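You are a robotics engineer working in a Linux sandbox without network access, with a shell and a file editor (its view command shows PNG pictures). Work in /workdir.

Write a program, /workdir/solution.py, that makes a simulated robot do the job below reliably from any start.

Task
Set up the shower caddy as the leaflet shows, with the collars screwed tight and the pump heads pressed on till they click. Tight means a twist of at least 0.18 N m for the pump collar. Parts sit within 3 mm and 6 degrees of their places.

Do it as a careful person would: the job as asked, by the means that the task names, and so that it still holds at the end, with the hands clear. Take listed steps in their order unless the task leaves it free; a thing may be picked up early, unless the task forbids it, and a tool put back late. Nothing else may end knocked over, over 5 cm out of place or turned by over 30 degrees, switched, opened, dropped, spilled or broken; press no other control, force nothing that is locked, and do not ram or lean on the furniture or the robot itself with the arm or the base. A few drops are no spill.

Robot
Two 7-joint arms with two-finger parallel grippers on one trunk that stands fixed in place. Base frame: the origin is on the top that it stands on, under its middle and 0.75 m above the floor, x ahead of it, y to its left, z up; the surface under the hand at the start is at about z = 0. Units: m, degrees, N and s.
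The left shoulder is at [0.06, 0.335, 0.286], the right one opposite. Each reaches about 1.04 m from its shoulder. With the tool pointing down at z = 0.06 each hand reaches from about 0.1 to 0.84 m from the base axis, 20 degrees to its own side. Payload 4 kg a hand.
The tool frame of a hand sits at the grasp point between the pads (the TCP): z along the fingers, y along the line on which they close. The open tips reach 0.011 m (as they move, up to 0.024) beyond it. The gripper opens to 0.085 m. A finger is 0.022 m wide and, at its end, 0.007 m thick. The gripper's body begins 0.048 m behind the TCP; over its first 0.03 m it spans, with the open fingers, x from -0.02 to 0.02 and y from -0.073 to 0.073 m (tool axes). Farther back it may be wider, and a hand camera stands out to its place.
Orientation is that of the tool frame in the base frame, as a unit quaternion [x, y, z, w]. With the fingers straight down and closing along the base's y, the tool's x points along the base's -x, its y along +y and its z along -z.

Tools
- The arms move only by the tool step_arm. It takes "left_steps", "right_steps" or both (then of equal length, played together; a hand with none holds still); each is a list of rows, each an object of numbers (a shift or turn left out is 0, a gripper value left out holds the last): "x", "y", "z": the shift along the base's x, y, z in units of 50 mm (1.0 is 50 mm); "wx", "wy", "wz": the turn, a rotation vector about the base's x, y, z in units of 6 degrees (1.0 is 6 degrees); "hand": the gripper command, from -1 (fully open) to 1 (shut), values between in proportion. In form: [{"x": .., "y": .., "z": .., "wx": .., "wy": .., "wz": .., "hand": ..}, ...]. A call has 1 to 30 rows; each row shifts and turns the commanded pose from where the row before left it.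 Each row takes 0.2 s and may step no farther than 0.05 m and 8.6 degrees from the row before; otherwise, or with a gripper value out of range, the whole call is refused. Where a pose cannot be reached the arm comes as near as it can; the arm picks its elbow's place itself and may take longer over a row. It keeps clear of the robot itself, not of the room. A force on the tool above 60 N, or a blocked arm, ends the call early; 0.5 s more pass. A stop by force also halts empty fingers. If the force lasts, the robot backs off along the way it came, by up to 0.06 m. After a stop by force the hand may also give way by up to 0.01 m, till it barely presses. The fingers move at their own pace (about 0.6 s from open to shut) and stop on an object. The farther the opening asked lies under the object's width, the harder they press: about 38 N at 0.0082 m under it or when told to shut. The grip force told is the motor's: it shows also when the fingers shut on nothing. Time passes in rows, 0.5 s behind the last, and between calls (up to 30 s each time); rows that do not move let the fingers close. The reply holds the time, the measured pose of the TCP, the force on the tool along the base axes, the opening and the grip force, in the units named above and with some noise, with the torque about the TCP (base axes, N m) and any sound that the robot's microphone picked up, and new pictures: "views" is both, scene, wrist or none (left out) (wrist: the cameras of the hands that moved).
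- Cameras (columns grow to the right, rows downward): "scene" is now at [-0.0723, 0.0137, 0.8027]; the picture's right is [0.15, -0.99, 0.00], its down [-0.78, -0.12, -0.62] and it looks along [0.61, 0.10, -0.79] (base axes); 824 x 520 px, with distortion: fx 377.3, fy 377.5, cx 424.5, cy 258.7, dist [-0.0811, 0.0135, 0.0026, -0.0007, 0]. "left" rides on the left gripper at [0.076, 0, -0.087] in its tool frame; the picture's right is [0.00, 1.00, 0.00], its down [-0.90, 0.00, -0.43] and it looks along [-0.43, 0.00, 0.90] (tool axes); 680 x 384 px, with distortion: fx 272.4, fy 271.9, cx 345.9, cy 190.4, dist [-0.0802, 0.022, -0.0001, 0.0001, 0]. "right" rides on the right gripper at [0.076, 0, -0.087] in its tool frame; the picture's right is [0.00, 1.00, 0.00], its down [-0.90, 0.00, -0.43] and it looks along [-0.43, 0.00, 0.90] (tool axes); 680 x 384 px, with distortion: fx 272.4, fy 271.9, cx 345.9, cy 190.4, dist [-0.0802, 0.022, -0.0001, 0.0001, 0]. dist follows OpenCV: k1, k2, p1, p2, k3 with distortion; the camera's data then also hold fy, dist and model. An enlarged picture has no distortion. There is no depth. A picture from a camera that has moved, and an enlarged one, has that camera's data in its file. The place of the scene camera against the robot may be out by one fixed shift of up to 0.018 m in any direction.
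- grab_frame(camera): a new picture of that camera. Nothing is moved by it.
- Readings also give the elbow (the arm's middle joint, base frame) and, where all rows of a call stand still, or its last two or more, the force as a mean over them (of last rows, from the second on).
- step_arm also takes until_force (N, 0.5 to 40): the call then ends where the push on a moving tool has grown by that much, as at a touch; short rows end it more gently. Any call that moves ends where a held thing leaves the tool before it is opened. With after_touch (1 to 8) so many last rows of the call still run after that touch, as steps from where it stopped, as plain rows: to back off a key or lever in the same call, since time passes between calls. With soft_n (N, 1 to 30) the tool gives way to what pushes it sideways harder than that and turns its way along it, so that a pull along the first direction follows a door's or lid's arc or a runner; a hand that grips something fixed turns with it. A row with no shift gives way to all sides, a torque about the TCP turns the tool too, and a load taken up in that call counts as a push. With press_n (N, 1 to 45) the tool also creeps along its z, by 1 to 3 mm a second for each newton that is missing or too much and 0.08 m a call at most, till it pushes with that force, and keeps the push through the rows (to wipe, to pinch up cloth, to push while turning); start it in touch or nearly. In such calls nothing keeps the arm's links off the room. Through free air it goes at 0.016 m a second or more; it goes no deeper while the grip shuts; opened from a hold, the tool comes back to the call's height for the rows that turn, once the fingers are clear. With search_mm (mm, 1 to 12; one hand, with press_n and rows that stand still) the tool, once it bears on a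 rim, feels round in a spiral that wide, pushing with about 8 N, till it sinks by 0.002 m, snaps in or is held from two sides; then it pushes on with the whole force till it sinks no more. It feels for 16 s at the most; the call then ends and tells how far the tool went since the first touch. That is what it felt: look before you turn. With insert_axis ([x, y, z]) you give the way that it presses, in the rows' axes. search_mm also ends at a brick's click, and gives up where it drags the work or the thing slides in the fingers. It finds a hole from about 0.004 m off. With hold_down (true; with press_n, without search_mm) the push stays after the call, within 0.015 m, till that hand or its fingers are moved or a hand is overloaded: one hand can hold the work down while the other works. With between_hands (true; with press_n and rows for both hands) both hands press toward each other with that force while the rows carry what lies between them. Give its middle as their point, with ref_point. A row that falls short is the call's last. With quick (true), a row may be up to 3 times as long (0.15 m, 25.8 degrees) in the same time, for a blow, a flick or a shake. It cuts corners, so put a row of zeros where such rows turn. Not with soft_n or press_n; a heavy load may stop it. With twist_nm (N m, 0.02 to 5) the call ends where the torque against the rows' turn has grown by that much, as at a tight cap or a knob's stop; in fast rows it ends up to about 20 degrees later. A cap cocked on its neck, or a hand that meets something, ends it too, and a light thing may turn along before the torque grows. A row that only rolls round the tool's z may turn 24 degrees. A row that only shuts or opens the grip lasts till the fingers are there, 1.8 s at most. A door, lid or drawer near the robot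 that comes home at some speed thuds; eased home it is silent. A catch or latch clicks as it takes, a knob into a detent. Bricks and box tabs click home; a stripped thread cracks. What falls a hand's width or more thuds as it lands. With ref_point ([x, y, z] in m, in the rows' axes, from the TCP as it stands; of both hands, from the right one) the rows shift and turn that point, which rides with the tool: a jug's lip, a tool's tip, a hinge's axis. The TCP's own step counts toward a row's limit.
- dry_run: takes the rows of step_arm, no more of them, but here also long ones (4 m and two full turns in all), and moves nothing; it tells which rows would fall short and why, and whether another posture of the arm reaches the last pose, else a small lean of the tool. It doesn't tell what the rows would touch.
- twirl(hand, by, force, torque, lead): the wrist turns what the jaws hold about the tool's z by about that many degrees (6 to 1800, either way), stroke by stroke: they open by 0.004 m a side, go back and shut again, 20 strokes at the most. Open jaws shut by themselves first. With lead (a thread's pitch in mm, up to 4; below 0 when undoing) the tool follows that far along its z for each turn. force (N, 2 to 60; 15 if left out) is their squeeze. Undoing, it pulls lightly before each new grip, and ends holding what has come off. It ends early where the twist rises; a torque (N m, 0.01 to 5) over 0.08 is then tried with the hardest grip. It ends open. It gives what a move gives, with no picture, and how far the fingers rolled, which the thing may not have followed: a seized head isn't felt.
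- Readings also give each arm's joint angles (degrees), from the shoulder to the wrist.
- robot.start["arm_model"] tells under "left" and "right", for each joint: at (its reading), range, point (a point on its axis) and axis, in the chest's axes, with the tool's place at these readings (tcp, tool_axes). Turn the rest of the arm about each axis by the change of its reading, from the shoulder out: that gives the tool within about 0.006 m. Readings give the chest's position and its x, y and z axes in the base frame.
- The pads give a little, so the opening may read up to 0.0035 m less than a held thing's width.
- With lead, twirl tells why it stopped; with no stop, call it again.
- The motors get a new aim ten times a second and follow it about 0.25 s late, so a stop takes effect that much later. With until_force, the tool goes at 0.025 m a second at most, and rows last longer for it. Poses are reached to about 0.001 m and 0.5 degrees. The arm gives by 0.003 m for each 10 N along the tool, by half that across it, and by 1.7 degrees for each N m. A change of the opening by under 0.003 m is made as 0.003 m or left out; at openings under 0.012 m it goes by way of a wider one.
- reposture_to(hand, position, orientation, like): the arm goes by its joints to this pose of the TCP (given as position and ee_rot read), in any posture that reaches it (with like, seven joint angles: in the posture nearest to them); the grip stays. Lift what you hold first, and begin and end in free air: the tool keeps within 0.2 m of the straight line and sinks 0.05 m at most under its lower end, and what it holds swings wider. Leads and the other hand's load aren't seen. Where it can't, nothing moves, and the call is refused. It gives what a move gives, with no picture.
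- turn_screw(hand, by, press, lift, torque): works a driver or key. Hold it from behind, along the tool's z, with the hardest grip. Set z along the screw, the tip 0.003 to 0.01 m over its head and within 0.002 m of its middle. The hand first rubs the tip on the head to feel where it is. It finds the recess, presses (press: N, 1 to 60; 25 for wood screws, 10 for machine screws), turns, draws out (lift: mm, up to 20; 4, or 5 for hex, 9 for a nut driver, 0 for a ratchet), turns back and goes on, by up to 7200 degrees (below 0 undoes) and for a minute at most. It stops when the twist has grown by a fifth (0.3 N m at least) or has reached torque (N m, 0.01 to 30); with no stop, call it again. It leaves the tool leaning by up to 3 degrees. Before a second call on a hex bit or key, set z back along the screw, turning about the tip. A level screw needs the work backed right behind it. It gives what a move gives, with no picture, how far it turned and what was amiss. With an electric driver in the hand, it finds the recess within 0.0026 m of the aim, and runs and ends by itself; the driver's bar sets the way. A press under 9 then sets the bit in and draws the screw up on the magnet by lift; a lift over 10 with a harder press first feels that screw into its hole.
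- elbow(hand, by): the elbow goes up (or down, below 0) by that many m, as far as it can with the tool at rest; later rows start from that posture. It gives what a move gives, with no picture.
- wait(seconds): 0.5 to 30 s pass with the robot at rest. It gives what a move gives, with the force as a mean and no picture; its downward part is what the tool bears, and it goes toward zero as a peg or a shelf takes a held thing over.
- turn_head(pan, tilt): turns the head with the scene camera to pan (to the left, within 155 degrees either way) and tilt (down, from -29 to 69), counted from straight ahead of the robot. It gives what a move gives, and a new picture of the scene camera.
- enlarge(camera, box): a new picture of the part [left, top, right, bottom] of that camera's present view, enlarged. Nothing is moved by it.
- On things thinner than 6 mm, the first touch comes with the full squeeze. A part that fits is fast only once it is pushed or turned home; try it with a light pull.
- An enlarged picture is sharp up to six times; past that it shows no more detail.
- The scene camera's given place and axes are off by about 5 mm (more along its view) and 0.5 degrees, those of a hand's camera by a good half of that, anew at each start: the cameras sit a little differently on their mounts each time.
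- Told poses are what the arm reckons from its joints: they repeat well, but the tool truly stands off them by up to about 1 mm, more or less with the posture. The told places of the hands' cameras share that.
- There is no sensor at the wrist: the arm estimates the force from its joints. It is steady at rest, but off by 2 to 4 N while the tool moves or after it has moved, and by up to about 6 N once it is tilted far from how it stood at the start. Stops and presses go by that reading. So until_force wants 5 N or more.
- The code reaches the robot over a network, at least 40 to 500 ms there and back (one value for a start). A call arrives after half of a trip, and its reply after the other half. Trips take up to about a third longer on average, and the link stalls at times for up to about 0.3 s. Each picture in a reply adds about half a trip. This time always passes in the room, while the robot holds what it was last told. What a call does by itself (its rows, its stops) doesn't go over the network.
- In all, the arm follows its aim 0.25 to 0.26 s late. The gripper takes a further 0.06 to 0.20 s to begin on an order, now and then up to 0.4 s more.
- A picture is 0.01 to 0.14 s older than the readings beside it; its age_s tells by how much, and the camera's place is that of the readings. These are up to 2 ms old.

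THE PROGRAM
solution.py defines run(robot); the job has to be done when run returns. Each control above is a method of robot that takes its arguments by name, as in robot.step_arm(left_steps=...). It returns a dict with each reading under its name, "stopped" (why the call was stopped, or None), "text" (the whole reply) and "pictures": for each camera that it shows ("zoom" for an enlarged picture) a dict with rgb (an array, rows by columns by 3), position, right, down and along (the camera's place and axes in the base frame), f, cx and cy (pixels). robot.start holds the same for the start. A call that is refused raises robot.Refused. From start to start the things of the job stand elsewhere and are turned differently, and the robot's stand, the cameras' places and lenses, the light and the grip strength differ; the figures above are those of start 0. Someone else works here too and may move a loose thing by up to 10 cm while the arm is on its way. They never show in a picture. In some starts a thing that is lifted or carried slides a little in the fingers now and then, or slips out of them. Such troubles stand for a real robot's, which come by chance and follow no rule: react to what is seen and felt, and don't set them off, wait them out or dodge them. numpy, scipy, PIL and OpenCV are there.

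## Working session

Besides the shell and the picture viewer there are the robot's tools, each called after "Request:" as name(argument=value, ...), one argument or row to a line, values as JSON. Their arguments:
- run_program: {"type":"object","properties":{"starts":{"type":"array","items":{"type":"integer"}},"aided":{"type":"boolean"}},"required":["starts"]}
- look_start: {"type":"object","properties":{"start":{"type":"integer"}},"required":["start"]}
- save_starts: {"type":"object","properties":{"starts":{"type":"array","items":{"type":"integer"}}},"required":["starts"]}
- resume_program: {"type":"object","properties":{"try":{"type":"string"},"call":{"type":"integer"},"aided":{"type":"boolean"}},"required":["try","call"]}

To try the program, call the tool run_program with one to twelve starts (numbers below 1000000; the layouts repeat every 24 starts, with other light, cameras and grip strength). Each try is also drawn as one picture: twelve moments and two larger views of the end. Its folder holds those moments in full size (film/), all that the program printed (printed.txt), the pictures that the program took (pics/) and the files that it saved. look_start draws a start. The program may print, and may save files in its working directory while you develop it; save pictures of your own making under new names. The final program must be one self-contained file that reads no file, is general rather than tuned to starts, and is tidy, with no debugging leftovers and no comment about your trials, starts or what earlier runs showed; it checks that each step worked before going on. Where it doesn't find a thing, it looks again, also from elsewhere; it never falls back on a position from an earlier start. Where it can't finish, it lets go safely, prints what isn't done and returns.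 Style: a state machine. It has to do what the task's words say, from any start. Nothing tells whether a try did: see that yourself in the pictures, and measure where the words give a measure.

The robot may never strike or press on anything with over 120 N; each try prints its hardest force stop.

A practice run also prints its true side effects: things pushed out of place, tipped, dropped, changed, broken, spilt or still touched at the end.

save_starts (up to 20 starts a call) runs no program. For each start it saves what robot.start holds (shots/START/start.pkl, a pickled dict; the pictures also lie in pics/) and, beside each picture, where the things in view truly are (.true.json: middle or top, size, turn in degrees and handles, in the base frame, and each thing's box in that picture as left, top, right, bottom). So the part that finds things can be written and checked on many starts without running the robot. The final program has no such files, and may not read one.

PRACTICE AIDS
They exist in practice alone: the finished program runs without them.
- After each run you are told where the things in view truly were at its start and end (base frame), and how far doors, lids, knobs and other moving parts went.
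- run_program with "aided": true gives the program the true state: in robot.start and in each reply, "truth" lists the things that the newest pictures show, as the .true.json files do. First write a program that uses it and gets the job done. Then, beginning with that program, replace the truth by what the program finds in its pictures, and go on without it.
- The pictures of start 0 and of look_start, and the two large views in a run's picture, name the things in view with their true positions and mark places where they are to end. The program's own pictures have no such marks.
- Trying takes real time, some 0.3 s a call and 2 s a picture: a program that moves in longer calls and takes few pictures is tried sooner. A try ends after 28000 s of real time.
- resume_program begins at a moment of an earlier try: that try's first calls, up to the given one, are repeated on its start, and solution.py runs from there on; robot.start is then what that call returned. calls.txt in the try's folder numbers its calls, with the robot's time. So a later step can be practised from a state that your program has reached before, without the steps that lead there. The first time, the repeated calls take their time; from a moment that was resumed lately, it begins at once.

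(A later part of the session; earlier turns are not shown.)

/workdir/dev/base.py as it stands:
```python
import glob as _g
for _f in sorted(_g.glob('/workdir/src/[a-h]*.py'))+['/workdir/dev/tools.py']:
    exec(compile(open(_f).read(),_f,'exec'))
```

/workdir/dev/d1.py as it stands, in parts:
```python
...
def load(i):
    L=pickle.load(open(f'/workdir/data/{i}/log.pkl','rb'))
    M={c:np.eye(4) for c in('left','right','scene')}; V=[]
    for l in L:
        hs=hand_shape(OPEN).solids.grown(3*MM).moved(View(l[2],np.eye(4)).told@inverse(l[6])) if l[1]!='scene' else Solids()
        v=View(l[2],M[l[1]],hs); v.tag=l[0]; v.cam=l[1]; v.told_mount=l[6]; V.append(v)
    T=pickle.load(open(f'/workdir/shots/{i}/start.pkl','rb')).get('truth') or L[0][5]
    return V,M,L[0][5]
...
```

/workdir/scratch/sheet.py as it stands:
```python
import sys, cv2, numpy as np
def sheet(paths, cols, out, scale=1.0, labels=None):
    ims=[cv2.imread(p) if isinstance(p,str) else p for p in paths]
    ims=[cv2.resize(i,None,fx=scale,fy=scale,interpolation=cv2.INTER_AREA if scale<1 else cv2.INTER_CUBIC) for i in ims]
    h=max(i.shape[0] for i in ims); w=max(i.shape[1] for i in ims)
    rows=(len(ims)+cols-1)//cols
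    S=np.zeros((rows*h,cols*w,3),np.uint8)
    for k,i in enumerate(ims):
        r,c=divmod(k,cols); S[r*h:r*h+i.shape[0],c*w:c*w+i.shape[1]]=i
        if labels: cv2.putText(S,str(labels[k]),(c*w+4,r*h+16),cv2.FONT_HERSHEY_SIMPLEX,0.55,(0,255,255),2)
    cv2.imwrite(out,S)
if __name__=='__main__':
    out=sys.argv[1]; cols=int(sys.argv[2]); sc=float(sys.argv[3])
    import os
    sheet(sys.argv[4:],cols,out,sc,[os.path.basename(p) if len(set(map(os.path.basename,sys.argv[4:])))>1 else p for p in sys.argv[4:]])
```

```bash
cd /workdir && ls runs/ && cat dev/sum.sh dev/resume.py dev/replay.py dev/tools.py && grep -n "== head" runs/016_start6/log.txt && awk '/== head/{c++} c>=1 && c<=3' runs/016_start6/log.txt | cut -c1-330 | head -70
```

```text
002_start1
004_start9
005_start22
006_start0
006_start9
007_start22
008_start0
008_start1
008_start2
008_start3
009_start10
009_start11
009_start12
009_start13
009_start4
009_start5
009_start6
009_start7
009_start8
009_start9
010_start14
010_start15
010_start16
010_start17
010_start18
010_start19
010_start20
010_start21
010_start22
010_start23
011_start22
012_start22
013_start22
014_start22
015_start22
016_start0
016_start13
016_start22
016_start3
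016_start6
016_start8
#!/bin/bash
# dev/sum.sh 016 : setbacks and ends of a batch
for d in $(ls -d /workdir/runs/$1_* | sort -t t -k4 -n); do echo "--- ${d##*/} steps $(grep -c '== ' $d/log.txt) $(tail -1 $d/log.txt) | $(tail -1 $d/printed.txt | cut -c1-60)"; grep -E "SETBACK|Error|REFUSED|THEN|STATE (drag|set_down)" $d/log.txt | cut -c1-${2:-150} | head -${3:-8}; done


import pickle as _pk
def _restore(s):
    """state at the call given in scratch/resume.txt"""
    name, n = open('/workdir/scratch/resume.txt').read().split()[:2]
    R = _pk.load(open(f'/workdir/runs/{name}/rec.pkl', 'rb'))
    S = [r for r in R if r[0] == 'state' and r[1] <= int(n)][-1]; X_ = S[7]
    r = s.rig.robot.wait(seconds=0.5)
    for a in s.rig.arms: a.read(r)
    w = s.world; w.unknown = Solids(); w.tray.shape = tray_shape(); w.table = Table.__new__(Table); w.table.sides = S[5]
    for t, (_, p) in zip(w.fixtures + w.parts, S[3]): t.pose = p
    for t, u in zip(w.parts, X_['sure']): t.sure = u
    for c, (m, t) in zip([s.rig.scene] + [a.camera for a in s.rig.arms], X_['mounts']): c.mount[:] = m; c.table = t
    for step, (i, fast, done) in zip(s.steps, X_['steps']):
        step.fast, step.done = fast, done
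        if i is not None: step.part = w.parts[i]; w.placed.append(step.part)
    for a, (i, hold, width) in zip(s.rig.arms, X_['loads']):
        if i is not None: a.load, a.hold, a.held_width = w.parts[i], hold, width
    s.step = s.steps[S[6]]; s.surveyed = True
    return _after(s)
def _after(s): return State.RECOVER
_init = Job.__init__
def _ji(s, robot):
    name = open('/workdir/scratch/resume.txt').read().split()[0]
    robot.start = [r[1] for r in _pk.load(open(f'/workdir/runs/{name}/rec.pkl', 'rb')) if r[0] == 'start'][0]; _init(s, robot)
Job.__init__ = _ji
Job.survey = _restore
exec(open('/workdir/dev/base.py').read())
import time,os
KINDS=make_kinds()
SH={k:v.shape for k,v in KINDS.items()}; SH.update(caddy=caddy_shape(),rack=rack_shape(),tray=tray_shape(),leaflet=leaflet_shape(),tub=tub_shape())
class Run:
    def __init__(s,name):
        s.dir=glob.glob(f'/workdir/runs/{name}*')[0] if not os.path.isdir('/workdir/runs/'+name) else '/workdir/runs/'+name
        s.R=pickle.load(open(s.dir+'/rec.pkl','rb')); s.V={r[1]:r for r in s.R if r[0]=='view'}; s.cams={}
        s.files=sorted((p for p in glob.glob(s.dir+'/pics/*.png') if not os.path.basename(p).startswith('000')),key=lambda p:int(os.path.basename(p).split('_')[0]))
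    def view(s,n):
        r=s.V[n]; f=s.files[sorted(s.V).index(n)]
        cam=s.cams.setdefault(r[8],Camera(r[6],r[7]))
        if r[7] is not None: cam.table=r[7]
        v=View({**r[2],'rgb':cv2.imread(f)[...,::-1]},cam,Solids(r[3],r[4],r[5])); v.n=n; v.truth=r[9]
        if cam.table is None: cam.table=[q[7] for q in s.V.values() if q[8]==r[8]][-1]
        return v
    def sights(s,n): return [r for r in s.R if r[0]=='sight' and r[1]==n]
    def state(s,n): return [r for r in s.R if r[0]=='state' and r[1]<=n][-1]
def things(L): return [Thing(n,SH[n],None,p,True) for n,p in L if p is not None]
def overlay(run,n):
    v=run.view(n); im=v.rgb[...,::-1].copy()
    for r in run.sights(n): draw(v,[(SH[r[2]],r[4])],solids_of(things(r[5])),im=im)
    return im
def show(ims,labels,cols=3,w=520):
    sheet([cv2.resize(i,None,fx=min(w/i.shape[1],w*0.72/i.shape[0]),fy=min(w/i.shape[1],w*0.72/i.shape[0]),interpolation=cv2.INTER_AREA) for i in ims],cols,'/workdir/scratch/o.png',1,labels)
if __name__=='__main__' and 'replay' in sys.argv[0]:
    ims=[];lab=[]
    for a in sys.argv[1:]:
        if '_' in a: run=Run(a)
        else: ims.append(overlay(run,int(a))); lab.append(a)
    show(ims,lab,3 if len(ims)>4 else 2,520 if len(ims)>4 else 680); print('ok')
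import pickle,sys,glob
sys.path.insert(0,'/workdir/scratch')
from sheet import sheet
np.set_printoptions(precision=3,suppress=True,linewidth=160)
def load_log(run):
    L=pickle.load(open(f'/workdir/runs/{run}/log.pkl','rb'))
    M={c:np.eye(4) for c in('left','right','scene')}
    V=[]
    for l in L:
        v=View(l[2],M[l[1]]); v.tag=l[0]; v.cam=l[1]; v.truth=l[5]; v.opening=l[4]; V.append(v)
    return V,M
def draw(view,things,others=Solids(),scale=1,im=None,col=(0,255,0)):
    im=cv2.resize(view.rgb[...,::-1],None,fx=scale,fy=scale,interpolation=cv2.INTER_CUBIC) if im is None else im
    for shape,pose in things:
        m=match_edges(view,shape,pose,others,2*MM)
        if not m: continue
        sup=m.nearest(np.zeros(len(m.rows)),0.6*MM)[1]
        for p,s in zip((view.project(m.points)[0]+.5)*scale-.5,sup):
            cv2.circle(im,(int(p[0]*16),int(p[1]*16)),14,col if s>0.3 else (0,0,255),-1,cv2.LINE_AA,4)
    return im
def pstr(p):
    return f"{(p[:3,3]*1000).round(1)} yaw {heading(p[:3,0]):.1f} tilt {angle_between(p[:3,2],Z):.1f}"
def fit_dims(make,dims,poses,viewsets,doubt,others=Solids(),reaches=(3,2,1.5,1.2,1.2),hold=(),cal=None):
    """make(**dims)->Shape; poses: list; viewsets: list of view lists"""
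    keys=[k for k in dims if k not in hold]; dims=dict(dims)
    for reach in reaches:
        S=make(**dims)
        if cal: poses=cal(S,poses)
        else: poses=[refine(S,p,vs,others,doubt,(reach,)) for p,vs in zip(poses,viewsets)]
        S2=[]
        for k in keys:
            for e in(1e-3,-1e-3):
                t=make(**{**dims,k:dims[k]+e})
                if len(t.edges)==len(S.edges): break
            S2.append((t,e))
        n=len(keys)+6*len(poses); H=np.zeros((n,n)); g=np.zeros(n)
        H[:len(keys),:len(keys)]=np.eye(len(keys))/3.0**2
        for i,(p,vs) in enumerate(zip(poses,viewsets)):
            sl=slice(len(keys)+6*i,len(keys)+6*i+6); ax=np.kron(np.eye(2),p[:3,:3])
            H[sl,sl]+=ax@np.diag(np.r_[np.array(doubt[:3])*MM,np.radians(doubt[3:])]**-2)@ax.T
            for v in vs:
                m=match_edges(v,S,p,others,reach*MM)
                if not m: continue
                A=np.zeros((len(m.rows),n)); A[:,sl]=levers(m,p[:3,3])
                for j,(t,e) in enumerate(S2):
                    if len(t.edges)==len(S.edges): A[:,j]=((t.contour(p,v.eye)[0][m.rows]-m.points)*m.normals).sum(1)/e
                A[:,:len(keys)]=np.clip(A[:,:len(keys)],-3e-3,3e-3)
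                off,sup=m.nearest(np.zeros(len(m.rows)),reach*0.45*MM); W=A.T*weights(m,sup)
                H+=W@A; g+=W@off
        d=np.linalg.solve(H,g)
        for k,x in zip(keys,d): dims[k]+=x
        poses=[nudged(p,t) for p,t in zip(poses,d[len(keys):].reshape(-1,6))]
    sd=np.sqrt(np.diag(np.linalg.inv(H)))
    print(' '.join(f'{k}={dims[k]:.2f}({s:.2f})' for k,s in zip(keys,sd)))
    return dims,poses
177:[186 736s] == head right cost 0.2 lean 0 w 24 open 0.04/0.04 from [362.1, 140.2, 22.0] y39.9 t0.0 cpu 0s real 1229s
198:[202 784s] == head right cost 0.1 lean 3 w 23 open 0.035/0.039 from [563.7, -173.4, 157.9] y41.2 t0.2 cpu 0s real 1350s
210:[209 810s] == head right cost 0.1 lean 2 w 23 open 0.035/0.039 from [563.1, -172.5, 158.7] y41.5 t0.5 cpu 0s real 1425s
222:[216 837s] == head right cost 0.1 lean 2 w 23 open 0.035/0.039 from [563.8, -173.0, 157.8] y41.5 t0.3 cpu 0s real 1498s
234:[223 863s] == head right cost 0.1 lean 2 w 23 open 0.035/0.039 from [564.1, -173.9, 158.7] y41.6 t0.2 cpu 0s real 1579s
246:[230 889s] == head right cost 0.1 lean 2 w 23 open 0.035/0.039 from [562.4, -172.8, 158.2] y41.7 t0.5 cpu 0s real 1659s
258:[237 915s] == head right cost 0.1 lean 2 w 23 open 0.035/0.039 from [562.2, -173.6, 158.7] y41.9 t0.3 cpu 0s real 1747s
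270:[244 941s] == head right cost 0.1 lean 2 w 23 open 0.035/0.039 from [564.1, -172.1, 158.5] y41.5 t0.2 cpu 0s real 1834s
282:[251 967s] == head right cost 0.2 lean 2 w 23 open 0.035/0.039 from [562.3, -173.7, 158.2] y41.7 t0.3 cpu 0s real 1919s
294:[258 993s] == head right cost 0.2 lean 2 w 23 open 0.035/0.039 from [564.4, -172.4, 158.9] y41.3 t0.5 cpu 0s real 2003s
306:[265 1019s] == head right cost 0.2 lean 2 w 23 open 0.035/0.039 from [562.7, -173.0, 158.9] y41.8 t0.1 cpu 0s real 2085s
318:[272 1045s] == head right cost 0.2 lean 2 w 23 open 0.035/0.039 from [564.6, -171.8, 158.9] y41.2 t0.3 cpu 0s real 2171s
334:[283 1079s] == head right cost 0.2 lean 0 w 24 open 0.04/0.04 from [313.9, 197.7, 22.0] y39.9 t0.0 cpu 0s real 2266s
352:[298 1127s] == head right cost 0.2 lean 0 w 24 open 0.04/0.04 from [265.8, 255.2, 22.0] y39.9 t0.0 cpu 0s real 2378s
[186 736s] == head right cost 0.2 lean 0 w 24 open 0.04/0.04 from [362.1, 140.2, 22.0] y39.9 t0.0 cpu 0s real 1229s
[188 743s]   sight head #188 d[0.7, -0.3, -0.0] r[-0.0, 0.1, -0.1] p0.71 c0.74 e0.57 s1.69 TRUE[-0.0, 0.2, 0.3] t0
[189 746s]   feel met=False tool [362.9, 140.4, 49.9] y40.1 t179.9 part  F[1.0, 0.8, 0.2]
[190 748s]   grip 0 w=0.0235
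[193 755s]   held head #193 firm p0.48 loose p0.59 [1.5, 0.9, -4.7] [0.5, -9.1, 0.9] -> d[1.5, 0.9, -4.7] r[0.5, -9.1, 0.9] s1.42 TRUE[-2.2, -2.8, -1.4] t10
[193 755s]   sight caddy #193 d[0.1, -0.5, 0.3] r[-0.0, -0.0, 0.0] p0.67 c0.00 e0.00 s0.25 TRUE[0.0, 0.5, -1.5] t0
[193 755s]   sight teal bottle #193 d[-0.4, 0.2, 0.0] r[0.0, -0.0, 0.8] p0.86 c0.74 e0.58 s0.62 TRUE[-0.4, 0.2, -0.3] t0
[195 757s]   held head #195 firm p0.53 loose p0.61 [-0.8, -0.1, 2.7] [-0.2, 6.9, -0.1] -> d[-0.8, -0.1, 2.7] r[-0.2, 6.9, -0.1] s1.48 TRUE[-0.6, -1.1, -0.9] t13
[195 757s]   sight caddy #195 d[-0.0, -0.1, 0.2] r[-0.0, -0.0, 0.0] p0.77 c0.00 e0.00 s0.53 TRUE[0.0, 0.5, -1.4] t0
[195 757s]   sight teal bottle #195 d[-0.3, 0.2, -0.0] r[0.0, -0.0, 0.5] p0.78 c0.70 e0.50 s0.26 TRUE[-0.5, 0.2, -0.3] t0
[197 760s]   held head #197 firm p0.56 loose p0.61 [0.7, 0.1, -1.9] [-0.1, -5.9, 0.2] -> d[0.1, 0.1, 0.1] r[0.0, -0.0, 0.0] s1.50 TRUE[-1.4, -1.1, -0.1] t10
[197 760s]   sight caddy #197 d[0.3, 0.2, 0.2] r[-0.0, -0.0, 0.0] p0.75 c0.00 e0.00 s0.39 TRUE[-0.2, 0.3, -1.5] t0
[197 760s]   sight teal bottle #197 d[-0.4, 0.1, 0.0] r[0.0, -0.0, 0.7] p0.85 c0.74 e0.63 s0.62 TRUE[-0.6, 0.1, -0.3] t0
[198 762s]   feel met=False tool [562.7, -172.0, 184.8] y42.6 t177.5 part [564.4, -171.7, 158.6] y41.8 t0.2 F[-1.1, -0.3, 1.9]
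[199 764s]     step_arm right {'until_force': 6} stopped in row 6 (right hand): FORCE as the tool got F [0.9, 0.8, 2.1] w 0.0232
[199 764s]   feel met=True tool [561.8, -171.6, 178.5] y42.1 t177.5 part [563.5, -171.3, 152.3] y41.3 t0.3 F[0.9, 0.8, 2.1]
[200 782s]     step_arm right {'press_n': 10, 'insert_axis': [0, 0, -1], 'search_mm': 4} the right tool went since the first touch: [0.0006, -0.0003, -0.0006] F [0.0, 2.9, 9.2] w 0.0232
[200 782s]   push (10, 1) {'search_mm': 4} tool [562.9, -172.1, 178.1] y43.0 t177.3 part [564.7, -171.8, 151.9] y42.2 t0.2 F[0.0, 2.9, 9.2]
[201 783s] SETBACK head in lower : it does not go in
[201 783s] STATE recover
[202 784s]   grip 0 w=0.0232
[202 784s] == head right cost 0.1 lean 3 w 23 open 0.035/0.039 from [563.7, -173.4, 157.9] y41.2 t0.2 cpu 0s real 1350s
[204 786s]   held head #204 firm p0.56 loose p0.57 [0.8, 0.0, -0.4] [-0.1, 5.0, 0.1] -> d[-0.2, 0.1, -0.2] r[-0.0, 0.1, 0.0] s1.48 TRUE[-1.0, -1.1, -0.4] t10
[204 786s]   sight caddy #204 d[-0.1, 0.1, 0.3] r[-0.0, -0.0, 0.0] p0.73 c0.00 e0.00 s0.38 TRUE[-0.1, 0.2, -1.6] t0
[204 786s]   sight teal bottle #204 d[-0.1, -0.2, 0.0] r[0.0, 0.0, 0.1] p0.51 c0.48 e0.38 s0.62 TRUE[0.1, 0.2, 11.7] t1
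[205 788s]   feel met=False tool [562.6, -172.8, 184.5] y42.5 t177.2 part [564.2, -172.7, 158.4] y41.6 t0.4 F[1.7, 0.4, -0.9]
[206 790s]     step_arm right {'until_force': 6} stopped in row 4 (right hand): FORCE as the tool got F [1.7, 0.4, 2.1] w 0.0232
[206 790s]   feel met=True tool [562.3, -171.2, 178.4] y42.5 t178.0 part [563.7, -171.4, 152.3] y41.6 t0.4 F[1.7, 0.4, 2.1]
[207 807s]     step_arm right {'press_n': 10, 'insert_axis': [0, 0, -1], 'search_mm': 4} the right tool went since the first touch: [-0.0003, -0.0004, -0.0003] F [0.6, 0.9, 6.5] w 0.0232
[207 807s]   push (10, 1) {'search_mm': 4} tool [562.4, -171.3, 178.1] y43.1 t177.6 part [564.0, -171.4, 152.0] y42.2 t0.1 F[0.6, 0.9, 6.5]
[208 809s] SETBACK head in lower : it does not go in
[208 809s] STATE recover
[209 810s]   grip 0 w=0.0232
[209 810s] == head right cost 0.1 lean 2 w 23 open 0.035/0.039 from [563.1, -172.5, 158.7] y41.5 t0.5 cpu 0s real 1425s
[211 812s]   held head #211 firm p0.57 loose p0.59 [-0.2, 0.0, 1.1] [-0.1, 3.1, 0.1] -> d[0.0, 0.0, 0.1] r[-0.0, 0.0, 0.0] s1.48 TRUE[-0.8, -1.1, -1.0] t9
[211 812s]   sight caddy #211 d[0.0, -0.1, 0.2] r[-0.0, -0.0, -0.0] p0.77 c0.00 e0.00 s0.39 TRUE[-0.1, 0.2, -1.5] t0
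[211 812s]   sight teal bottle #211 d[-0.1, -0.6, -0.1] r[0.0, 0.0, -0.1] p0.53 c0.53 e0.42 s0.62 TRUE[0.1, -0.3, 10.8] t0
[212 814s]   feel met=False tool [562.7, -172.8, 184.7] y42.4 t177.6 part [564.4, -172.9, 158.5] y41.5 t0.2 F[0.3, 0.2, 2.0]
[213 816s]     step_arm right {'until_force': 6} stopped in row 6 (right hand): FORCE as the tool got F [0.2, 1.8, 0.1] w 0.0232
[213 816s]   feel met=True tool [562.2, -171.6, 178.3] y42.4 t177.2 part [564.0, -171.6, 152.1] y41.5 t0.4 F[0.2, 1.8, 0.1]
[214 834s]     step_arm right {'press_n': 10, 'insert_axis': [0, 0, -1], 'search_mm': 4} the right tool went since the first touch: [0.0003, -0.0004, -0.0003] F [-1.2, 0.3, 7.8] w 0.0232
[214 834s]   push (10, 1) {'search_mm': 4} tool [563.1, -172.5, 178.3] y41.4 t177.3 part [564.8, -172.6, 152.1] y40.5 t0.3 F[-1.2, 0.3, 7.8]
[215 835s] SETBACK head in lower : it does not go in
[215 835s] STATE recover
[216 837s]   grip 0 w=0.0232
```

```bash
cd /workdir && sed -n 318,470p runs/016_start6/log.txt | cut -c1-300; cat runs/016_start6/printed.txt | tail -30; ls runs/016_start6 runs/016_start6/film
```

```text
[272 1045s] == head right cost 0.2 lean 2 w 23 open 0.035/0.039 from [564.6, -171.8, 158.9] y41.2 t0.3 cpu 0s real 2171s
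[274 1046s]   held head #274 firm p0.61 loose p0.62 [-0.7, -0.2, 1.2] [-0.3, -0.3, 0.2] -> d[0.0, -0.2, 0.1] r[-0.1, 0.0, 0.0] s1.48 TRUE[-1.1, -1.2, -0.1] t8
[274 1046s]   sight caddy #274 d[-0.1, 0.1, 0.3] r[-0.0, -0.0, -0.0] p0.76 c0.00 e0.00 s0.34 TRUE[0.0, 0.4, -1.5] t0
[274 1046s]   sight teal bottle #274 d[-0.4, -0.6, 0.0] r[0.0, 0.0, 0.1] p0.53 c0.72 e0.38 s0.62 TRUE[-0.6, -0.2, 10.7] t0
[275 1049s]   feel met=False tool [562.0, -172.4, 185.3] y42.9 t178.1 part [563.1, -172.7, 158.7] y41.7 t0.2 F[0.5, 1.6, -0.6]
[276 1051s]     step_arm right {'until_force': 6} stopped in row 6 (right hand): FORCE as the tool got F [0.2, -0.4, 1.2] w 0.0232
[276 1051s]   feel met=True tool [562.4, -171.3, 178.2] y42.9 t177.9 part [563.7, -171.7, 151.6] y41.7 t0.3 F[0.2, -0.4, 1.2]
[277 1068s]     step_arm right {'press_n': 10, 'insert_axis': [0, 0, -1], 'search_mm': 4} the right tool went since the first touch: [-0.0008, -0.0004, -0.0004] F [0.2, 4.0, 7.1] w 0.0232
[277 1068s]   push (10, 1) {'search_mm': 4} tool [562.2, -171.8, 178.0] y43.8 t177.8 part [563.5, -172.1, 151.4] y42.5 t0.4 F[0.2, 4.0, 7.1]
[277 1068s] STATE press
[278 1071s]   push (30, 2) {} tool [562.9, -171.1, 175.9] y42.8 t177.1 part [564.6, -171.4, 149.3] y41.6 t1.1 F[-6.2, 0.1, 29.5]
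[279 1074s]     step_arm right {'press_n': 45, 'insert_axis': [0, 0, -1]} heard: snap F [-6.4, -1.9, 43.6] w 0.0232
[279 1074s]   push (45, 2) {} tool [566.4, -170.6, 161.7] y42.9 t176.4 part [568.4, -170.8, 135.2] y41.6 t1.8 F[-6.4, -1.9, 43.6]
[280 1076s]   push (3, 1.2) {} tool [562.6, -172.3, 162.2] y42.8 t177.6 part [564.1, -172.7, 135.6] y41.6 t0.7 F[2.7, 0.0, 3.6]
[281 1078s]   grip 0.039 w=0.0389
[283 1079s]   sight head #283 d[0.2, -0.7, 0.9] r[-3.0, 2.0, -1.5] p0.52 c0.29 e0.29 s1.67 TRUE[0.3, -1.6, -0.4] t6
[283 1079s] == head right cost 0.2 lean 0 w 24 open 0.04/0.04 from [313.9, 197.7, 22.0] y39.9 t0.0 cpu 0s real 2266s
[285 1085s]   sight head #285 d[0.6, -0.3, -0.0] r[-0.0, 0.1, -0.1] p0.74 c0.71 e0.58 s1.69
[286 1089s]   feel met=False tool [314.9, 198.1, 50.2] y39.6 t179.7 part  F[-0.4, 0.2, -0.5]
[287 1090s]   grip 0 w=0.0235
[290 1097s]   held head #290 firm p0.64 loose p0.64 [-0.6, 0.4, 0.6] [0.0, -0.7, -0.1] -> d[-0.0, 0.3, 0.0] r[0.0, -0.0, 0.0] s1.57
[290 1097s]   sight caddy #290 d[0.1, -0.0, -0.1] r[0.0, -0.0, -0.0] p0.70 c0.07 e0.47 s0.41 TRUE[-0.0, 0.4, -1.2] t0
[290 1097s]   sight purple bottle #290 d[-0.3, -0.2, 0.1] r[0.0, -0.0, 0.5] p0.85 c0.75 e0.56 s0.62 TRUE[0.2, 0.3, -0.3] t0
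[291 1099s]   feel met=False tool [514.1, -115.1, 186.3] y41.7 t179.7 part [513.8, -115.8, 157.8] y41.7 t0.1 F[0.4, -0.1, -1.8]
[292 1101s]     step_arm right {'until_force': 6} stopped in row 5 (right hand): FORCE as the tool got F [0.3, 2.3, -0.3] w 0.0235
[292 1101s]   feel met=True tool [514.1, -116.0, 180.4] y41.6 t179.6 part [513.9, -116.6, 151.9] y41.6 t0.2 F[0.3, 2.3, -0.3]
[293 1119s]     step_arm right {'press_n': 10, 'insert_axis': [0, 0, -1], 'search_mm': 4} the right tool went since the first touch: [-0.0006, -0.0006, -0.0013] F [0.8, 1.2, 7.4] w 0.0235
[293 1119s]   push (10, 1) {'search_mm': 4} tool [514.5, -116.0, 178.4] y42.3 t179.3 part [514.4, -116.5, 149.9] y42.3 t0.5 F[0.8, 1.2, 7.4]
[293 1119s] STATE press
[294 1122s]     step_arm right {'press_n': 30, 'insert_axis': [0, 0, -1]} heard: snap F [-6.5, 0.1, 31.0] w 0.0235
[294 1122s]   push (30, 2) {} tool [515.7, -114.7, 173.1] y41.8 t178.9 part [515.8, -115.2, 144.6] y41.8 t0.8 F[-6.5, 0.1, 31.0]
[295 1124s]   push (3, 1.2) {} tool [514.1, -116.9, 173.1] y41.8 t179.8 part [513.8, -117.6, 144.7] y41.8 t0.1 F[-0.1, 0.6, 4.1]
[296 1125s]   grip 0.04 w=0.04
[298 1127s]   sight head #298 d[-0.1, -0.6, 0.1] r[-0.3, 0.6, 0.5] p0.68 c0.29 e0.33 s1.71
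[298 1127s] == head right cost 0.2 lean 0 w 24 open 0.04/0.04 from [265.8, 255.2, 22.0] y39.9 t0.0 cpu 0s real 2378s
[300 1133s]   sight head #300 d[0.7, -0.2, -0.1] r[0.0, 0.1, -0.0] p0.72 c0.68 e0.56 s1.71
[301 1136s]   feel met=False tool [266.6, 255.3, 50.5] y39.8 t179.7 part  F[0.0, -0.3, 0.7]
[302 1138s]   grip 0 w=0.0235
[305 1144s]   held head #305 firm p0.72 loose p0.73 [-0.6, 0.2, 0.2] [-0.0, -0.2, -0.1] -> d[-0.3, 0.2, -0.1] r[0.0, 0.1, -0.0] s1.57
[305 1144s]   sight caddy #305 d[0.1, 0.2, -0.1] r[0.0, 0.0, -0.1] p0.79 c0.38 e0.50 s0.59 TRUE[-0.1, 0.3, -1.2] t0
[305 1144s]   sight orange bottle #305 d[-0.3, -0.2, 0.1] r[0.0, 0.0, 0.7] p0.87 c0.75 e0.63 s0.62 TRUE[-0.2, -0.2, -0.4] t0
[306 1147s]   feel met=False tool [464.0, -59.5, 186.1] y41.3 t179.6 part [463.6, -59.8, 157.9] y41.3 t0.4 F[0.4, 1.3, 0.1]
[307 1149s]     step_arm right {'until_force': 6} stopped in row 5 (right hand): FORCE as the tool got F [0.7, 1.5, 0.9] w 0.0235
[307 1149s]   feel met=True tool [464.8, -59.4, 179.0] y41.2 t179.9 part [464.7, -59.8, 150.8] y41.2 t0.2 F[0.7, 1.5, 0.9]
[307 1149s] STATE press
[308 1152s]     step_arm right {'press_n': 30, 'insert_axis': [0, 0, -1]} heard: snap F [-3.8, -2.7, 29.3] w 0.0235
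[308 1152s]   push (30, 2) {} tool [466.8, -57.1, 173.1] y41.3 t178.8 part [467.1, -57.2, 144.9] y41.4 t1.2 F[-3.8, -2.7, 29.3]
[309 1154s]   push (3, 1.2) {} tool [464.0, -59.1, 172.9] y41.3 t179.7 part [464.0, -59.4, 144.7] y41.3 t0.4 F[-0.3, 1.0, 3.9]
[310 1155s]   grip 0.04 w=0.04
[312 1157s]   sight head #312 d[-0.6, -0.5, 0.3] r[-0.6, 0.7, 0.1] p0.69 c0.24 e0.33 s1.69
[312 1157s] == teal plate right cost 2.0 lean 25 w 50 open 0.066/0.066 from [680.1, -228.6, 4.0] y134.8 t0.0 cpu 1s real 2432s
[315 1166s]   sight teal plate #315 d[0.3, 0.0, -0.0] r[-0.1, 0.1, -0.0] p0.72 c0.21 e0.69 s1.14 TRUE[-0.4, -0.5, 0.0] t0
[316 1170s]   feel met=False tool [676.1, -232.0, 40.6] y-135.4 t154.8 part  F[-0.4, -0.6, -0.6]
[317 1172s]   grip 0 w=0.0499
[321 1183s]   held teal plate #321 firm p0.78 loose p0.78 [-0.1, 0.3, -0.4] [0.2, -0.1, -0.2] -> d[-0.2, 0.2, -0.2] r[0.1, 0.0, -0.1] s1.22 TRUE[0.4, 0.5, 0.5] t0
[321 1183s]   sight caddy #321 d[0.2, 0.4, 0.1] r[0.0, -0.0, -0.1] p0.69 c-0.03 e0.45 s0.48 TRUE[-0.4, -0.1, -1.3] t0
[322 1185s]   feel met=False tool [606.4, -135.1, 71.8] y41.4 t154.7 part [602.5, -138.8, 34.2] y-48.5 t0.2 F[-1.0, 0.7, 0.3]
[323 1187s]   feel met=False tool [605.9, -134.4, 56.8] y41.0 t154.7 part [602.3, -138.4, 19.2] y-48.6 t0.4 F[1.3, 1.4, -0.8]
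[324 1189s]   grip 0.066 w=0.0655
[326 1190s]   sight teal plate #326 d[-0.1, 0.1, 0.4] r[0.1, 0.2, -0.0] p0.86 c-0.01 e0.38 s1.08 TRUE[-0.2, 0.2, -0.4] t0
[326 1190s] == purple plate right cost 2.1 lean 21 w 50 open 0.066/0.066 from [785.8, -335.1, 4.0] y134.8 t0.0 cpu 1s real 2480s
[328 1199s]   sight purple plate #328 d[0.5, -0.0, 0.1] r[-0.1, 0.1, -0.0] p0.85 c0.18 e0.77 s1.14 TRUE[-0.3, 0.1, -0.1] t0
[329 1202s]   feel met=False tool [779.8, -341.6, 40.8] y-135.5 t159.2 part  F[-0.1, 1.5, -2.3]
[330 1205s]   grip 0 w=0.0499
[334 1216s]   held purple plate #334 firm p0.78 loose p0.80 [0.3, 0.1, -0.8] [0.2, -0.2, -0.3] -> d[-0.0, 0.1, -0.2] r[0.1, 0.1, -0.1] s1.24 TRUE[0.5, 0.1, -0.0] t1
[334 1216s]   sight caddy #334 d[-0.3, -0.3, 0.3] r[-0.0, 0.0, -0.0] p0.62 c-0.07 e0.52 s0.61 TRUE[-0.1, 0.2, -1.5] t0
[335 1218s]   feel met=False tool [559.8, -75.7, 71.1] y40.9 t158.8 part [552.7, -82.2, 34.3] y-48.9 t0.2 F[0.4, 1.0, 0.2]
[336 1220s]     step_arm right {'until_force': 6} stopped in row 4 (right hand): FORCE as the tool got F [-0.4, -0.2, -0.5] w 0.0499
[336 1220s]   feel met=True tool [559.3, -76.1, 66.1] y41.5 t159.0 part [552.2, -82.4, 29.3] y-48.5 t0.2 F[-0.4, -0.2, -0.5]
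[337 1223s]     step_arm right {'press_n': 10, 'insert_axis': [0, 0, -1], 'search_mm': 4} the right tool went since the first touch: [-0.0001, -0.0007, -0.0114]|stopped in row 5 (right hand): it sank and bears again, or is held from two sides; the commanded pose is now the measured one F [0.6, -0.8,
[337 1223s]   push (10, 1) {'search_mm': 4} tool [559.3, -76.6, 55.0] y41.1 t158.5 part [552.1, -83.3, 18.2] y-48.7 t0.5 F[0.6, -0.8, -0.6]
[338 1225s]   grip 0.066 w=0.0655
[340 1226s]   sight purple plate #340 d[0.2, -0.8, 0.4] r[0.1, 0.1, -0.2] p0.86 c0.03 e0.36 s1.08 TRUE[-0.6, -0.0, -0.4] t0
[340 1226s] == orange plate right cost 1.4 lean 25 w 50 open 0.066/0.066 from [732.9, -281.8, 4.0] y134.8 t0.0 cpu 0s real 2547s
[343 1236s]   sight orange plate #343 d[0.4, -0.1, 0.1] r[-0.1, 0.1, 0.1] p0.82 c0.68 e0.78 s1.14 TRUE[-0.3, -0.1, -0.1] t0
[344 1240s]   feel met=False tool [729.8, -285.6, 40.9] y-135.4 t155.1 part  F[-0.1, 0.4, 0.5]
[345 1242s]   grip 0 w=0.0499
[349 1253s]   held orange plate #349 firm p0.80 loose p0.81 [-0.1, 0.1, -0.9] [0.1, -0.2, -0.2] -> d[-0.4, 0.1, -0.4] r[0.1, 0.2, -0.1] s1.19 TRUE[-0.3, -0.3, 0.2] t0
[349 1253s]   sight caddy #349 d[-0.3, -0.2, 0.2] r[0.0, -0.0, 0.1] p0.65 c0.07 e0.45 s0.61 TRUE[0.2, 0.4, -1.4] t0
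[350 1256s]   feel met=False tool [507.2, -22.4, 71.1] y41.6 t154.8 part [503.2, -26.3, 34.3] y-48.2 t0.2 F[0.1, 1.8, 0.2]
[351 1257s]   feel met=False tool [506.3, -22.1, 56.0] y41.2 t154.4 part [501.9, -26.0, 19.3] y-48.8 t0.5 F[1.6, 0.4, 0.6]
[352 1259s]   grip 0.066 w=0.0655
[354 1260s]   sight orange plate #354 d[-0.1, 0.4, 0.4] r[-0.1, 0.1, -0.0] p0.85 c-0.04 e0.39 s1.08 TRUE[-0.3, -0.5, -0.4] t0
[354 1260s] == dish right cost 1.5 lean 21 w 58 open 0.074/0.074 from [849.8, -271.8, 11.8] y-45.1 t0.0 cpu 0s real 2591s
[357 1270s]   sight dish #357 d[0.2, -0.2, 0.3] r[0.1, -0.2, -0.2] p0.81 c0.45 e0.67 s1.77 TRUE[-0.0, 0.0, -0.1] t0
[358 1274s]   feel met=False tool [846.0, -274.6, 42.6] y-135.0 t159.1 part  F[1.7, -1.0, -0.3]
[359 1276s]   grip 0 w=0.058
[363 1287s]   held dish #363 firm p0.38 loose p0.72 [4.0, 0.0, 7.4] [-0.0, 1.6, 0.0] -> d[4.0, 0.0, 7.4] r[-0.0, 1.6, 0.0] s1.61 TRUE[-0.4, -0.6, -0.8] t1
[363 1287s]   sight caddy #363 d[0.3, -0.1, -0.1] r[0.1, -0.1, 0.2] p0.71 c0.09 e0.46 s0.54 TRUE[-0.1, 0.5, -1.2] t0
[365 1290s]   held dish #365 firm p0.71 loose p0.72 [0.4, 0.2, -0.5] [0.2, 0.4, -0.1] -> d[0.2, 0.2, -0.2] r[0.1, 0.1, -0.1] s1.60 TRUE[-1.2, 0.1, -0.0] t0
[365 1290s]   sight caddy #365 d[0.2, -0.1, 0.0] r[0.0, -0.1, -0.1] p0.74 c0.07 e0.48 s0.60 TRUE[-0.4, 0.5, -1.3] t0
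[366 1292s]   feel met=False tool [408.8, 32.8, 72.3] y41.4 t157.4 part [405.7, 29.7, 34.2] y131.5 t0.1 F[0.2, 1.2, -1.8]
[367 1295s]     step_arm right {'until_force': 6} stopped in row 6 (right hand): FORCE as the tool got F [-1.9, 0.9, 0.3] w 0.058
[367 1295s]   feel met=True tool [408.6, 32.5, 60.9] y41.5 t157.5 part [405.5, 29.4, 22.8] y131.6 t0.2 F[-1.9, 0.9, 0.3]
[368 1296s]   grip 0.074 w=0.0739
[370 1298s]   sight dish #370 d[0.3, 0.5, 0.8] r[-0.0, 0.1, -0.1] p0.78 c0.82 e0.65 s1.59 TRUE[-0.7, -0.9, -0.8] t0
[370 1298s] == grid right cost 1.0 lean 13 w 58 open 0.074/0.074 from [793.4, -214.8, 11.7] y134.7 t0.0 cpu 0s real 2641s
[372 1304s]   sight grid #372 d[-0.5, -0.9, 0.1] r[0.2, 0.1, -0.0] p0.70 c0.73 e0.47 s1.50 TRUE[0.1, 0.7, 0.7] t0
[373 1308s]   feel met=False tool [793.8, -214.4, 41.5] y44.6 t166.9 part  F[0.3, 0.1, 0.1]
[374 1310s]   grip 0 w=0.058
[377 1317s]   held grid #377 firm p0.68 loose p0.70 [1.4, 0.1, -0.6] [-0.2, -1.0, 0.4] -> d[0.2, 0.1, -0.2] r[-0.1, -0.1, 0.4] s1.44 TRUE[0.3, 0.3, 0.4] t0
[377 1317s]   sight caddy #377 d[-0.9, -0.6, 0.1] r[-0.1, 0.1, -0.1] p0.75 c0.01 e0.50 s0.46 TRUE[0.5, 1.1, -1.4] t0
[377 1317s]   sight dish #377 d[1.4, 0.5, -0.0] r[-0.0, 0.0, 0.0] p0.63 c-0.00 e0.41 s0.25 TRUE[-1.0, -0.4, 0.0] t0
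[378 1320s]   feel met=False tool [407.4, 31.6, 79.4] y41.7 t166.6 part [406.1, 30.3, 48.4] y131.3 t0.2 F[-0.8, 0.0, 0.9]
[379 1322s]     step_arm right {'until_force': 6} stopped in row 5 (right hand): FORCE as the tool got F [0.9, -0.1, -0.1] w 0.058
[379 1322s]   feel met=True tool [407.5, 30.1, 73.5] y42.0 t167.0 part [406.0, 28.8, 42.5] y131.7 t0.3 F[0.9, -0.1, -0.1]
[380 1339s]     step_arm right {'press_n': 10, 'insert_axis': [0, 0, -1], 'search_mm': 4} the right tool went since the first touch: [0.0008, -0.0006, -0.0051] F [-3.5, 14.9, 8.4] w 0.058
[380 1339s]   push (10, 1) {'search_mm': 4} tool [408.1, 29.6, 65.9] y41.6 t167.3 part [406.1, 28.5, 34.9] y131.4 t1.1 F[-3.5, 14.9, 8.4]
[381 1341s]   grip 0.074 w=0.0748
[383 1343s]   sight grid #383 d[2.2, -0.0, 0.8] r[-0.4, 0.2, 0.1] p0.75 c0.69 e0.54 s1.44 TRUE[-0.9, 0.0, -0.3] t0
[383 1343s] == soap right cost 0.3 lean 0 w 44 open 0.06/0.06 from [742.1, -108.6, 12.4] y-139.3 t21.8 cpu 0s real 2753s
[385 1349s]   sight soap #385 d[0.2, 0.6, -0.2] r[-0.4, -0.2, 1.1] p0.65 c0.85 e0.64 s1.25 TRUE[-0.7, -0.2, -1.3] t21
[386 1353s]   feel met=False tool [735.6, -101.0, 35.3] y-48.3 t157.8 part  F[1.0, 0.7, 0.4]
[387 1355s]   grip 0 w=0.0441
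[390 1363s]   held soap #390 firm p0.64 loose p0.73 [-1.2, 0.2, 1.9] [0.5, -1.2, -0.1] -> d[-1.2, 0.2, 1.9] r[0.5, -1.2, -0.1] s0.95 TRUE[2.5, 0.0, -28.0] t0
[390 1363s]   sight caddy #390 d[0.5, 0.3, -0.1] r[0.0, -0.0, 0.0] p0.65 c-0.23 e0.58 s0.63 TRUE[0.0, -0.2, -1.2] t0
[392 1366s]   held soap #392 firm p0.70 loose p0.71 [-0.3, -0.1, 0.3] [0.2, -0.8, -0.0] -> d[-0.0, -0.0, -0.1] r[0.0, -0.0, -0.0] s0.95 TRUE[1.0, -0.3, -30.0] t0
[392 1366s]   sight caddy #392 d[0.2, 0.0, -0.0] r[0.0, -0.0, 0.1] p0.65 c0.02 e0.57 s0.62 TRUE[-0.2, -0.2, -1.2] t0
[393 1368s]   feel met=False tool [405.8, 29.6, 86.0] y41.7 t178.7 part [405.8, 29.1, 58.7] y-48.2 t0.1 F[0.4, 0.5, 0.6]
[394 1370s]   feel met=False tool [405.1, 29.5, 78.6] y41.3 t178.7 part [405.2, 28.8, 51.3] y-48.6 t0.4 F[0.4, 2.3, 2.5]
[395 1371s]   grip 0.06 w=0.06
[397 1373s]   sight soap #397 d[0.1, 0.1, -1.4] r[1.3, -1.4, -0.3] p0.77 c0.91 e0.68 s1.25 TRUE[1.0, 0.1, -16.6] t0
[397 1373s] == brush right cost 0.9 lean 0 w 32 open 0.048/0.048 from [367.9, 242.9, 9.4] y-50.4 t0.0 cpu 0s real 2801s
[399 1377s]   sight brush #399 d[0.9, -1.5, -0.1] r[-0.4, 0.1, 0.1] p0.60 c0.54 e0.41 s1.26 TRUE[-0.9, 1.2, 0.7] t0
[400 1382s]   feel met=False tool [368.3, 242.2, 96.0] y129.6 t179.6 part  F[1.0, 0.6, 0.8]
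[401 1383s]   grip 0 w=0.0319
[404 1390s]   held brush #404 firm p0.70 loose p0.80 [-1.1, 0.9, 2.1] [0.0, 0.9, -0.1] -> d[-1.1, 0.9, 2.1] r[0.0, 0.9, -0.1] s0.88 TRUE[-3.2, 1.7, 3.0] t1
[404 1390s]   sight caddy #404 d[-0.2, -0.1, -0.3] r[-0.0, -0.0, 0.1] p0.71 c0.07 e0.32 s0.26 TRUE[0.0, -0.1, -1.0] t0
[406 1392s]   held brush #406 firm p0.72 loose p0.75 [-7.3, -0.8, 5.4] [-0.3, -1.8, -0.2] -> d[-0.1, 0.3, 0.1] r[-0.0, -0.1, -0.0] s1.02 TRUE[-3.0, 1.4, 2.5] t1
[406 1392s]   sight caddy #406 d[0.1, 0.3, -0.3] r[-0.0, -0.0, 0.0] p0.74 c-0.34 e0.37 s0.26 TRUE[-0.1, -0.4, -0.9] t0
[407 1394s]   feel met=False tool [428.1, -20.9, 123.5] y131.6 t179.0 part [431.2, -22.6, 33.8] y-48.3 t0.1 F[0.1, 0.6, 0.3]
[408 1397s]     step_arm right {'until_force': 6} stopped in row 6 (right hand): FORCE as the tool got F [-0.2, 2.3, 1.1] w 0.0319
[408 1397s]   feel met=True tool [427.1, -19.8, 114.7] y131.6 t179.0 part [430.2, -21.4, 25.0] y-48.3 t0.1 F[-0.2, 2.3, 1.1]
[409 1402s]     step_arm right {'press_n': 10, 'insert_axis': [0, 0, -1], 'search_mm': 4} the right tool went since the first touch: [0.001, -0.0015, -0.02]|stopped in row 5 (right hand): it sank and bears again, or is held from two sides; the commanded pose is now the measured one F [1.1, -0.9, 0.1
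[409 1402s]   push (10, 1) {'search_mm': 4} tool [428.2, -21.5, 94.6] y131.5 t178.4 part [432.5, -23.2, 5.0] y-48.4 t0.8 F[1.1, -0.9, 0.1]
[410 1403s]   grip 0.048 w=0.0487
[412 1405s]   sight brush #412 d[0.8, -2.5, -2.3] r[-0.4, 0.3, -1.3] p0.65 c-0.15 e0.39 s1.02 TRUE[-1.5, 3.2, 2.3] t0
[414 1409s]   look [0.43, -0.02, 0.05] #414 eye [0.54, 0.07, 0.28] 8s
[417 1417s]   look [0.43, -0.02, 0.05] #417 eye [0.29, -0.14, 0.24] 9s
[417 1417s]   note brush [430.3, -21.1, 9.3] y-48.0 t0.2 p0.57 c0.28 s1.25 TRUE[-0.4, 0.3, -1.3] t0
[417 1417s] STATE inspect
[419 1421s]   look [0.49, -0.07, 0.06] #419 eye [0.47, -0.2, 0.39] 4s
[421 1425s]   look [0.49, -0.07, 0.06] #421 eye [0.64, 0.06, 0.36] 4s
[424 1434s]   look [0.49, -0.07, 0.06] #424 eye [0.29, 0.1, 0.31] 9s
[424 1434s] STATE finish
[425 1439s] END real 2920 cpu 54
head: it does not go in
head: it does not go in
head: it does not go in
head: it does not go in
head: it does not go in
head: it does not go in
head: it does not go in
head: it does not go in
head: it does not go in
head: it does not go in
head: it does not go in
the caddy is set up
runs/016_start6:
calls.txt
film
film.png
log.txt
pics
printed.txt
rec.pkl
solution.py

runs/016_start6/film:
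00_0s.png
01_41s.png
02_75s.png
03_123s.png
04_179s.png
05_252s.png
06_320s.png
07_589s.png
08_886s.png
09_1157s.png
10_1285s.png
11_1439s.png
```

```bash
cd /workdir && export OMP_NUM_THREADS=1 OPENBLAS_NUM_THREADS=1 && cat > scratch/tr.py <<'E'
import pickle,sys
R=pickle.load(open(f'/workdir/runs/{sys.argv[1]}/rec.pkl','rb'))
for r in R:
    if r[0]=='view' and r[9] and int(sys.argv[3])<=r[1]<=int(sys.argv[4]):
        for t in r[9]:
            if sys.argv[2] in t['name']: print(r[1],{k:v for k,v in t.items() if k not in('box','boxes')})
E
python3 scratch/tr.py 016_start6 head 185 200 | cut -c1-260; python3 scratch/tr.py 016_start6 head 274 430 | cut -c1-260 | awk 'NR<6 || NR%6==0'; python3 scratch/tr.py 016_start6 caddy 420 430 | cut -c1-260;  python3 scratch/tr.py 016_start6 "" 424 424 | cut -c1-200
```

```text
186 {'name': 'pump head', 'centre': [0.371, 0.147, 0.032], 'size': [0.024, 0.045, 0.02], 'yaw': 130.0, 'tilt': 0, 'foot_top_z': [0.022, 0.042]}
188 {'name': 'pump head', 'centre': [0.371, 0.147, 0.032], 'size': [0.024, 0.045, 0.02], 'yaw': 130.0, 'tilt': 0, 'foot_top_z': [0.022, 0.042]}
193 {'name': 'pump head', 'centre': [0.573, -0.166, 0.175], 'size': [0.024, 0.045, 0.02], 'yaw': 129.0, 'tilt': 10, 'foot_top_z': [0.163, 0.187]}
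195 {'name': 'pump head', 'centre': [0.569, -0.168, 0.171], 'size': [0.024, 0.045, 0.02], 'yaw': 128.0, 'tilt': 13, 'foot_top_z': [0.156, 0.186]}
197 {'name': 'pump head', 'centre': [0.57, -0.166, 0.172], 'size': [0.024, 0.045, 0.02], 'yaw': 130.0, 'tilt': 10, 'foot_top_z': [0.159, 0.184]}
274 {'name': 'pump head', 'centre': [0.571, -0.167, 0.173], 'size': [0.024, 0.045, 0.02], 'yaw': 129.0, 'tilt': 8, 'foot_top_z': [0.161, 0.185]}
283 {'name': 'pump head', 'centre': [0.573, -0.167, 0.154], 'size': [0.024, 0.045, 0.02], 'yaw': 123.0, 'tilt': 6, 'foot_top_z': [0.142, 0.167]}
285 {'name': 'pump head', 'centre': [0.573, -0.167, 0.154], 'size': [0.024, 0.045, 0.02], 'yaw': 123.0, 'tilt': 6, 'foot_top_z': [0.142, 0.167]}
290 {'name': 'pump head', 'centre': [0.573, -0.167, 0.155], 'size': [0.024, 0.045, 0.02], 'yaw': 123.0, 'tilt': 6, 'foot_top_z': [0.142, 0.167]}
298 {'name': 'pump head', 'centre': [0.573, -0.167, 0.155], 'size': [0.024, 0.045, 0.02], 'yaw': 123.0, 'tilt': 5, 'foot_top_z': [0.143, 0.167]}
300 {'name': 'pump head', 'centre': [0.573, -0.167, 0.155], 'size': [0.024, 0.045, 0.02], 'yaw': 123.0, 'tilt': 5, 'foot_top_z': [0.143, 0.167]}
328 {'name': 'pump head', 'centre': [0.572, -0.167, 0.155], 'size': [0.024, 0.045, 0.02], 'yaw': 123.0, 'tilt': 4, 'foot_top_z': [0.143, 0.167]}
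357 {'name': 'pump head', 'centre': [0.572, -0.167, 0.155], 'size': [0.024, 0.045, 0.02], 'yaw': 123.0, 'tilt': 4, 'foot_top_z': [0.143, 0.167]}
383 {'name': 'pump head', 'centre': [0.573, -0.167, 0.155], 'size': [0.024, 0.045, 0.02], 'yaw': 123.0, 'tilt': 3, 'foot_top_z': [0.143, 0.167]}
404 {'name': 'pump head', 'centre': [0.573, -0.167, 0.155], 'size': [0.024, 0.045, 0.02], 'yaw': 123.0, 'tilt': 3, 'foot_top_z': [0.143, 0.167]}
421 {'name': 'pump head', 'centre': [0.573, -0.167, 0.155], 'size': [0.024, 0.045, 0.02], 'yaw': 123.0, 'tilt': 3, 'foot_top_z': [0.144, 0.166]}
421 {'name': 'shower caddy', 'centre': [0.49, -0.067, 0.015], 'size': [0.336, 0.108, 0.03], 'yaw': 132.0, 'tilt': 0, 'foot_top_z': [0.0, 0.03]}
424 {'name': 'shower caddy', 'centre': [0.49, -0.067, 0.015], 'size': [0.336, 0.108, 0.03], 'yaw': 132.0, 'tilt': 0, 'foot_top_z': [0.0, 0.03]}
424 {'name': 'shower caddy', 'centre': [0.49, -0.067, 0.015], 'size': [0.336, 0.108, 0.03], 'yaw': 132.0, 'tilt': 0, 'foot_top_z': [0.0, 0.03]}
424 {'name': 'refill bottle', 'centre': [0.563, -0.172, 0.064], 'size': [0.05, 0.05, 0.111], 'yaw': -138.0, 'tilt': 0, 'foot_top_z': [0.008, 0.119]}
424 {'name': 'pump tube', 'centre': [0.514, -0.116, 0.086], 'size': [0.024, 0.024, 0.135], 'yaw': 106.0, 'tilt': 0, 'foot_top_z': [0.019, 0.154]}
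424 {'name': 'name plate', 'centre': [0.602, -0.138, 0.035], 'size': [0.05, 0.004, 0.034], 'yaw': -48.0, 'tilt': 0, 'foot_top_z': [0.018, 0.052]}
424 {'name': 'refill bottle', 'centre': [0.514, -0.117, 0.064], 'size': [0.05, 0.05, 0.111], 'yaw': 42.0, 'tilt': 0, 'foot_top_z': [0.008, 0.119]}
424 {'name': 'pump tube', 'centre': [0.564, -0.173, 0.086], 'size': [0.024, 0.024, 0.135], 'yaw': 72.0, 'tilt': 0, 'foot_top_z': [0.019, 0.154]}
424 {'name': 'name plate', 'centre': [0.552, -0.083, 0.035], 'size': [0.05, 0.004, 0.034], 'yaw': -48.0, 'tilt': 0, 'foot_top_z': [0.018, 0.052]}
424 {'name': 'refill bottle', 'centre': [0.464, -0.06, 0.064], 'size': [0.05, 0.05, 0.111], 'yaw': 132.0, 'tilt': 0, 'foot_top_z': [0.008, 0.119]}
424 {'name': 'pump tube', 'centre': [0.464, -0.061, 0.086], 'size': [0.024, 0.024, 0.135], 'yaw': 28.0, 'tilt': 0, 'foot_top_z': [0.019, 0.154]}
424 {'name': 'name plate', 'centre': [0.502, -0.026, 0.035], 'size': [0.05, 0.004, 0.034], 'yaw': -49.0, 'tilt': 0, 'foot_top_z': [0.018, 0.052]}
424 {'name': 'drip dish', 'centre': [0.406, 0.029, 0.033], 'size': [0.058, 0.085, 0.022], 'yaw': -48.0, 'tilt': 0, 'foot_top_z': [0.022, 0.044]}
424 {'name': 'soap grid', 'centre': [0.406, 0.029, 0.045], 'size': [0.058, 0.085, 0.015], 'yaw': 132.0, 'tilt': 0, 'foot_top_z': [0.037, 0.052]}
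424 {'name': 'olive soap', 'centre': [0.405, 0.029, 0.063], 'size': [0.044, 0.07, 0.022], 'yaw': -49.0, 'tilt': 0, 'foot_top_z': [0.052, 0.074]}
424 {'name': 'hand brush', 'centre': [0.43, -0.021, 0.052], 'size': [0.022, 0.032, 0.088], 'yaw': 132.0, 'tilt': 0, 'foot_top_z': [0.008, 0.096]}
424 {'name': 'pump collar', 'centre': [0.563, -0.172, 0.115], 'size': [0.034, 0.034, 0.018], 'yaw': -40.0, 'tilt': 0, 'foot_top_z': [0.105, 0.124]}
424 {'name': 'pump head', 'centre': [0.573, -0.167, 0.155], 'size': [0.024, 0.045, 0.02], 'yaw': 123.0, 'tilt': 3, 'foot_top_z': [0.144, 0.166]}
```

```bash
cd /workdir && export OMP_NUM_THREADS=1 OPENBLAS_NUM_THREADS=1 && python3 dev/replay.py 016_start6 188 193 195 197 283 298
```

```text
ok
```

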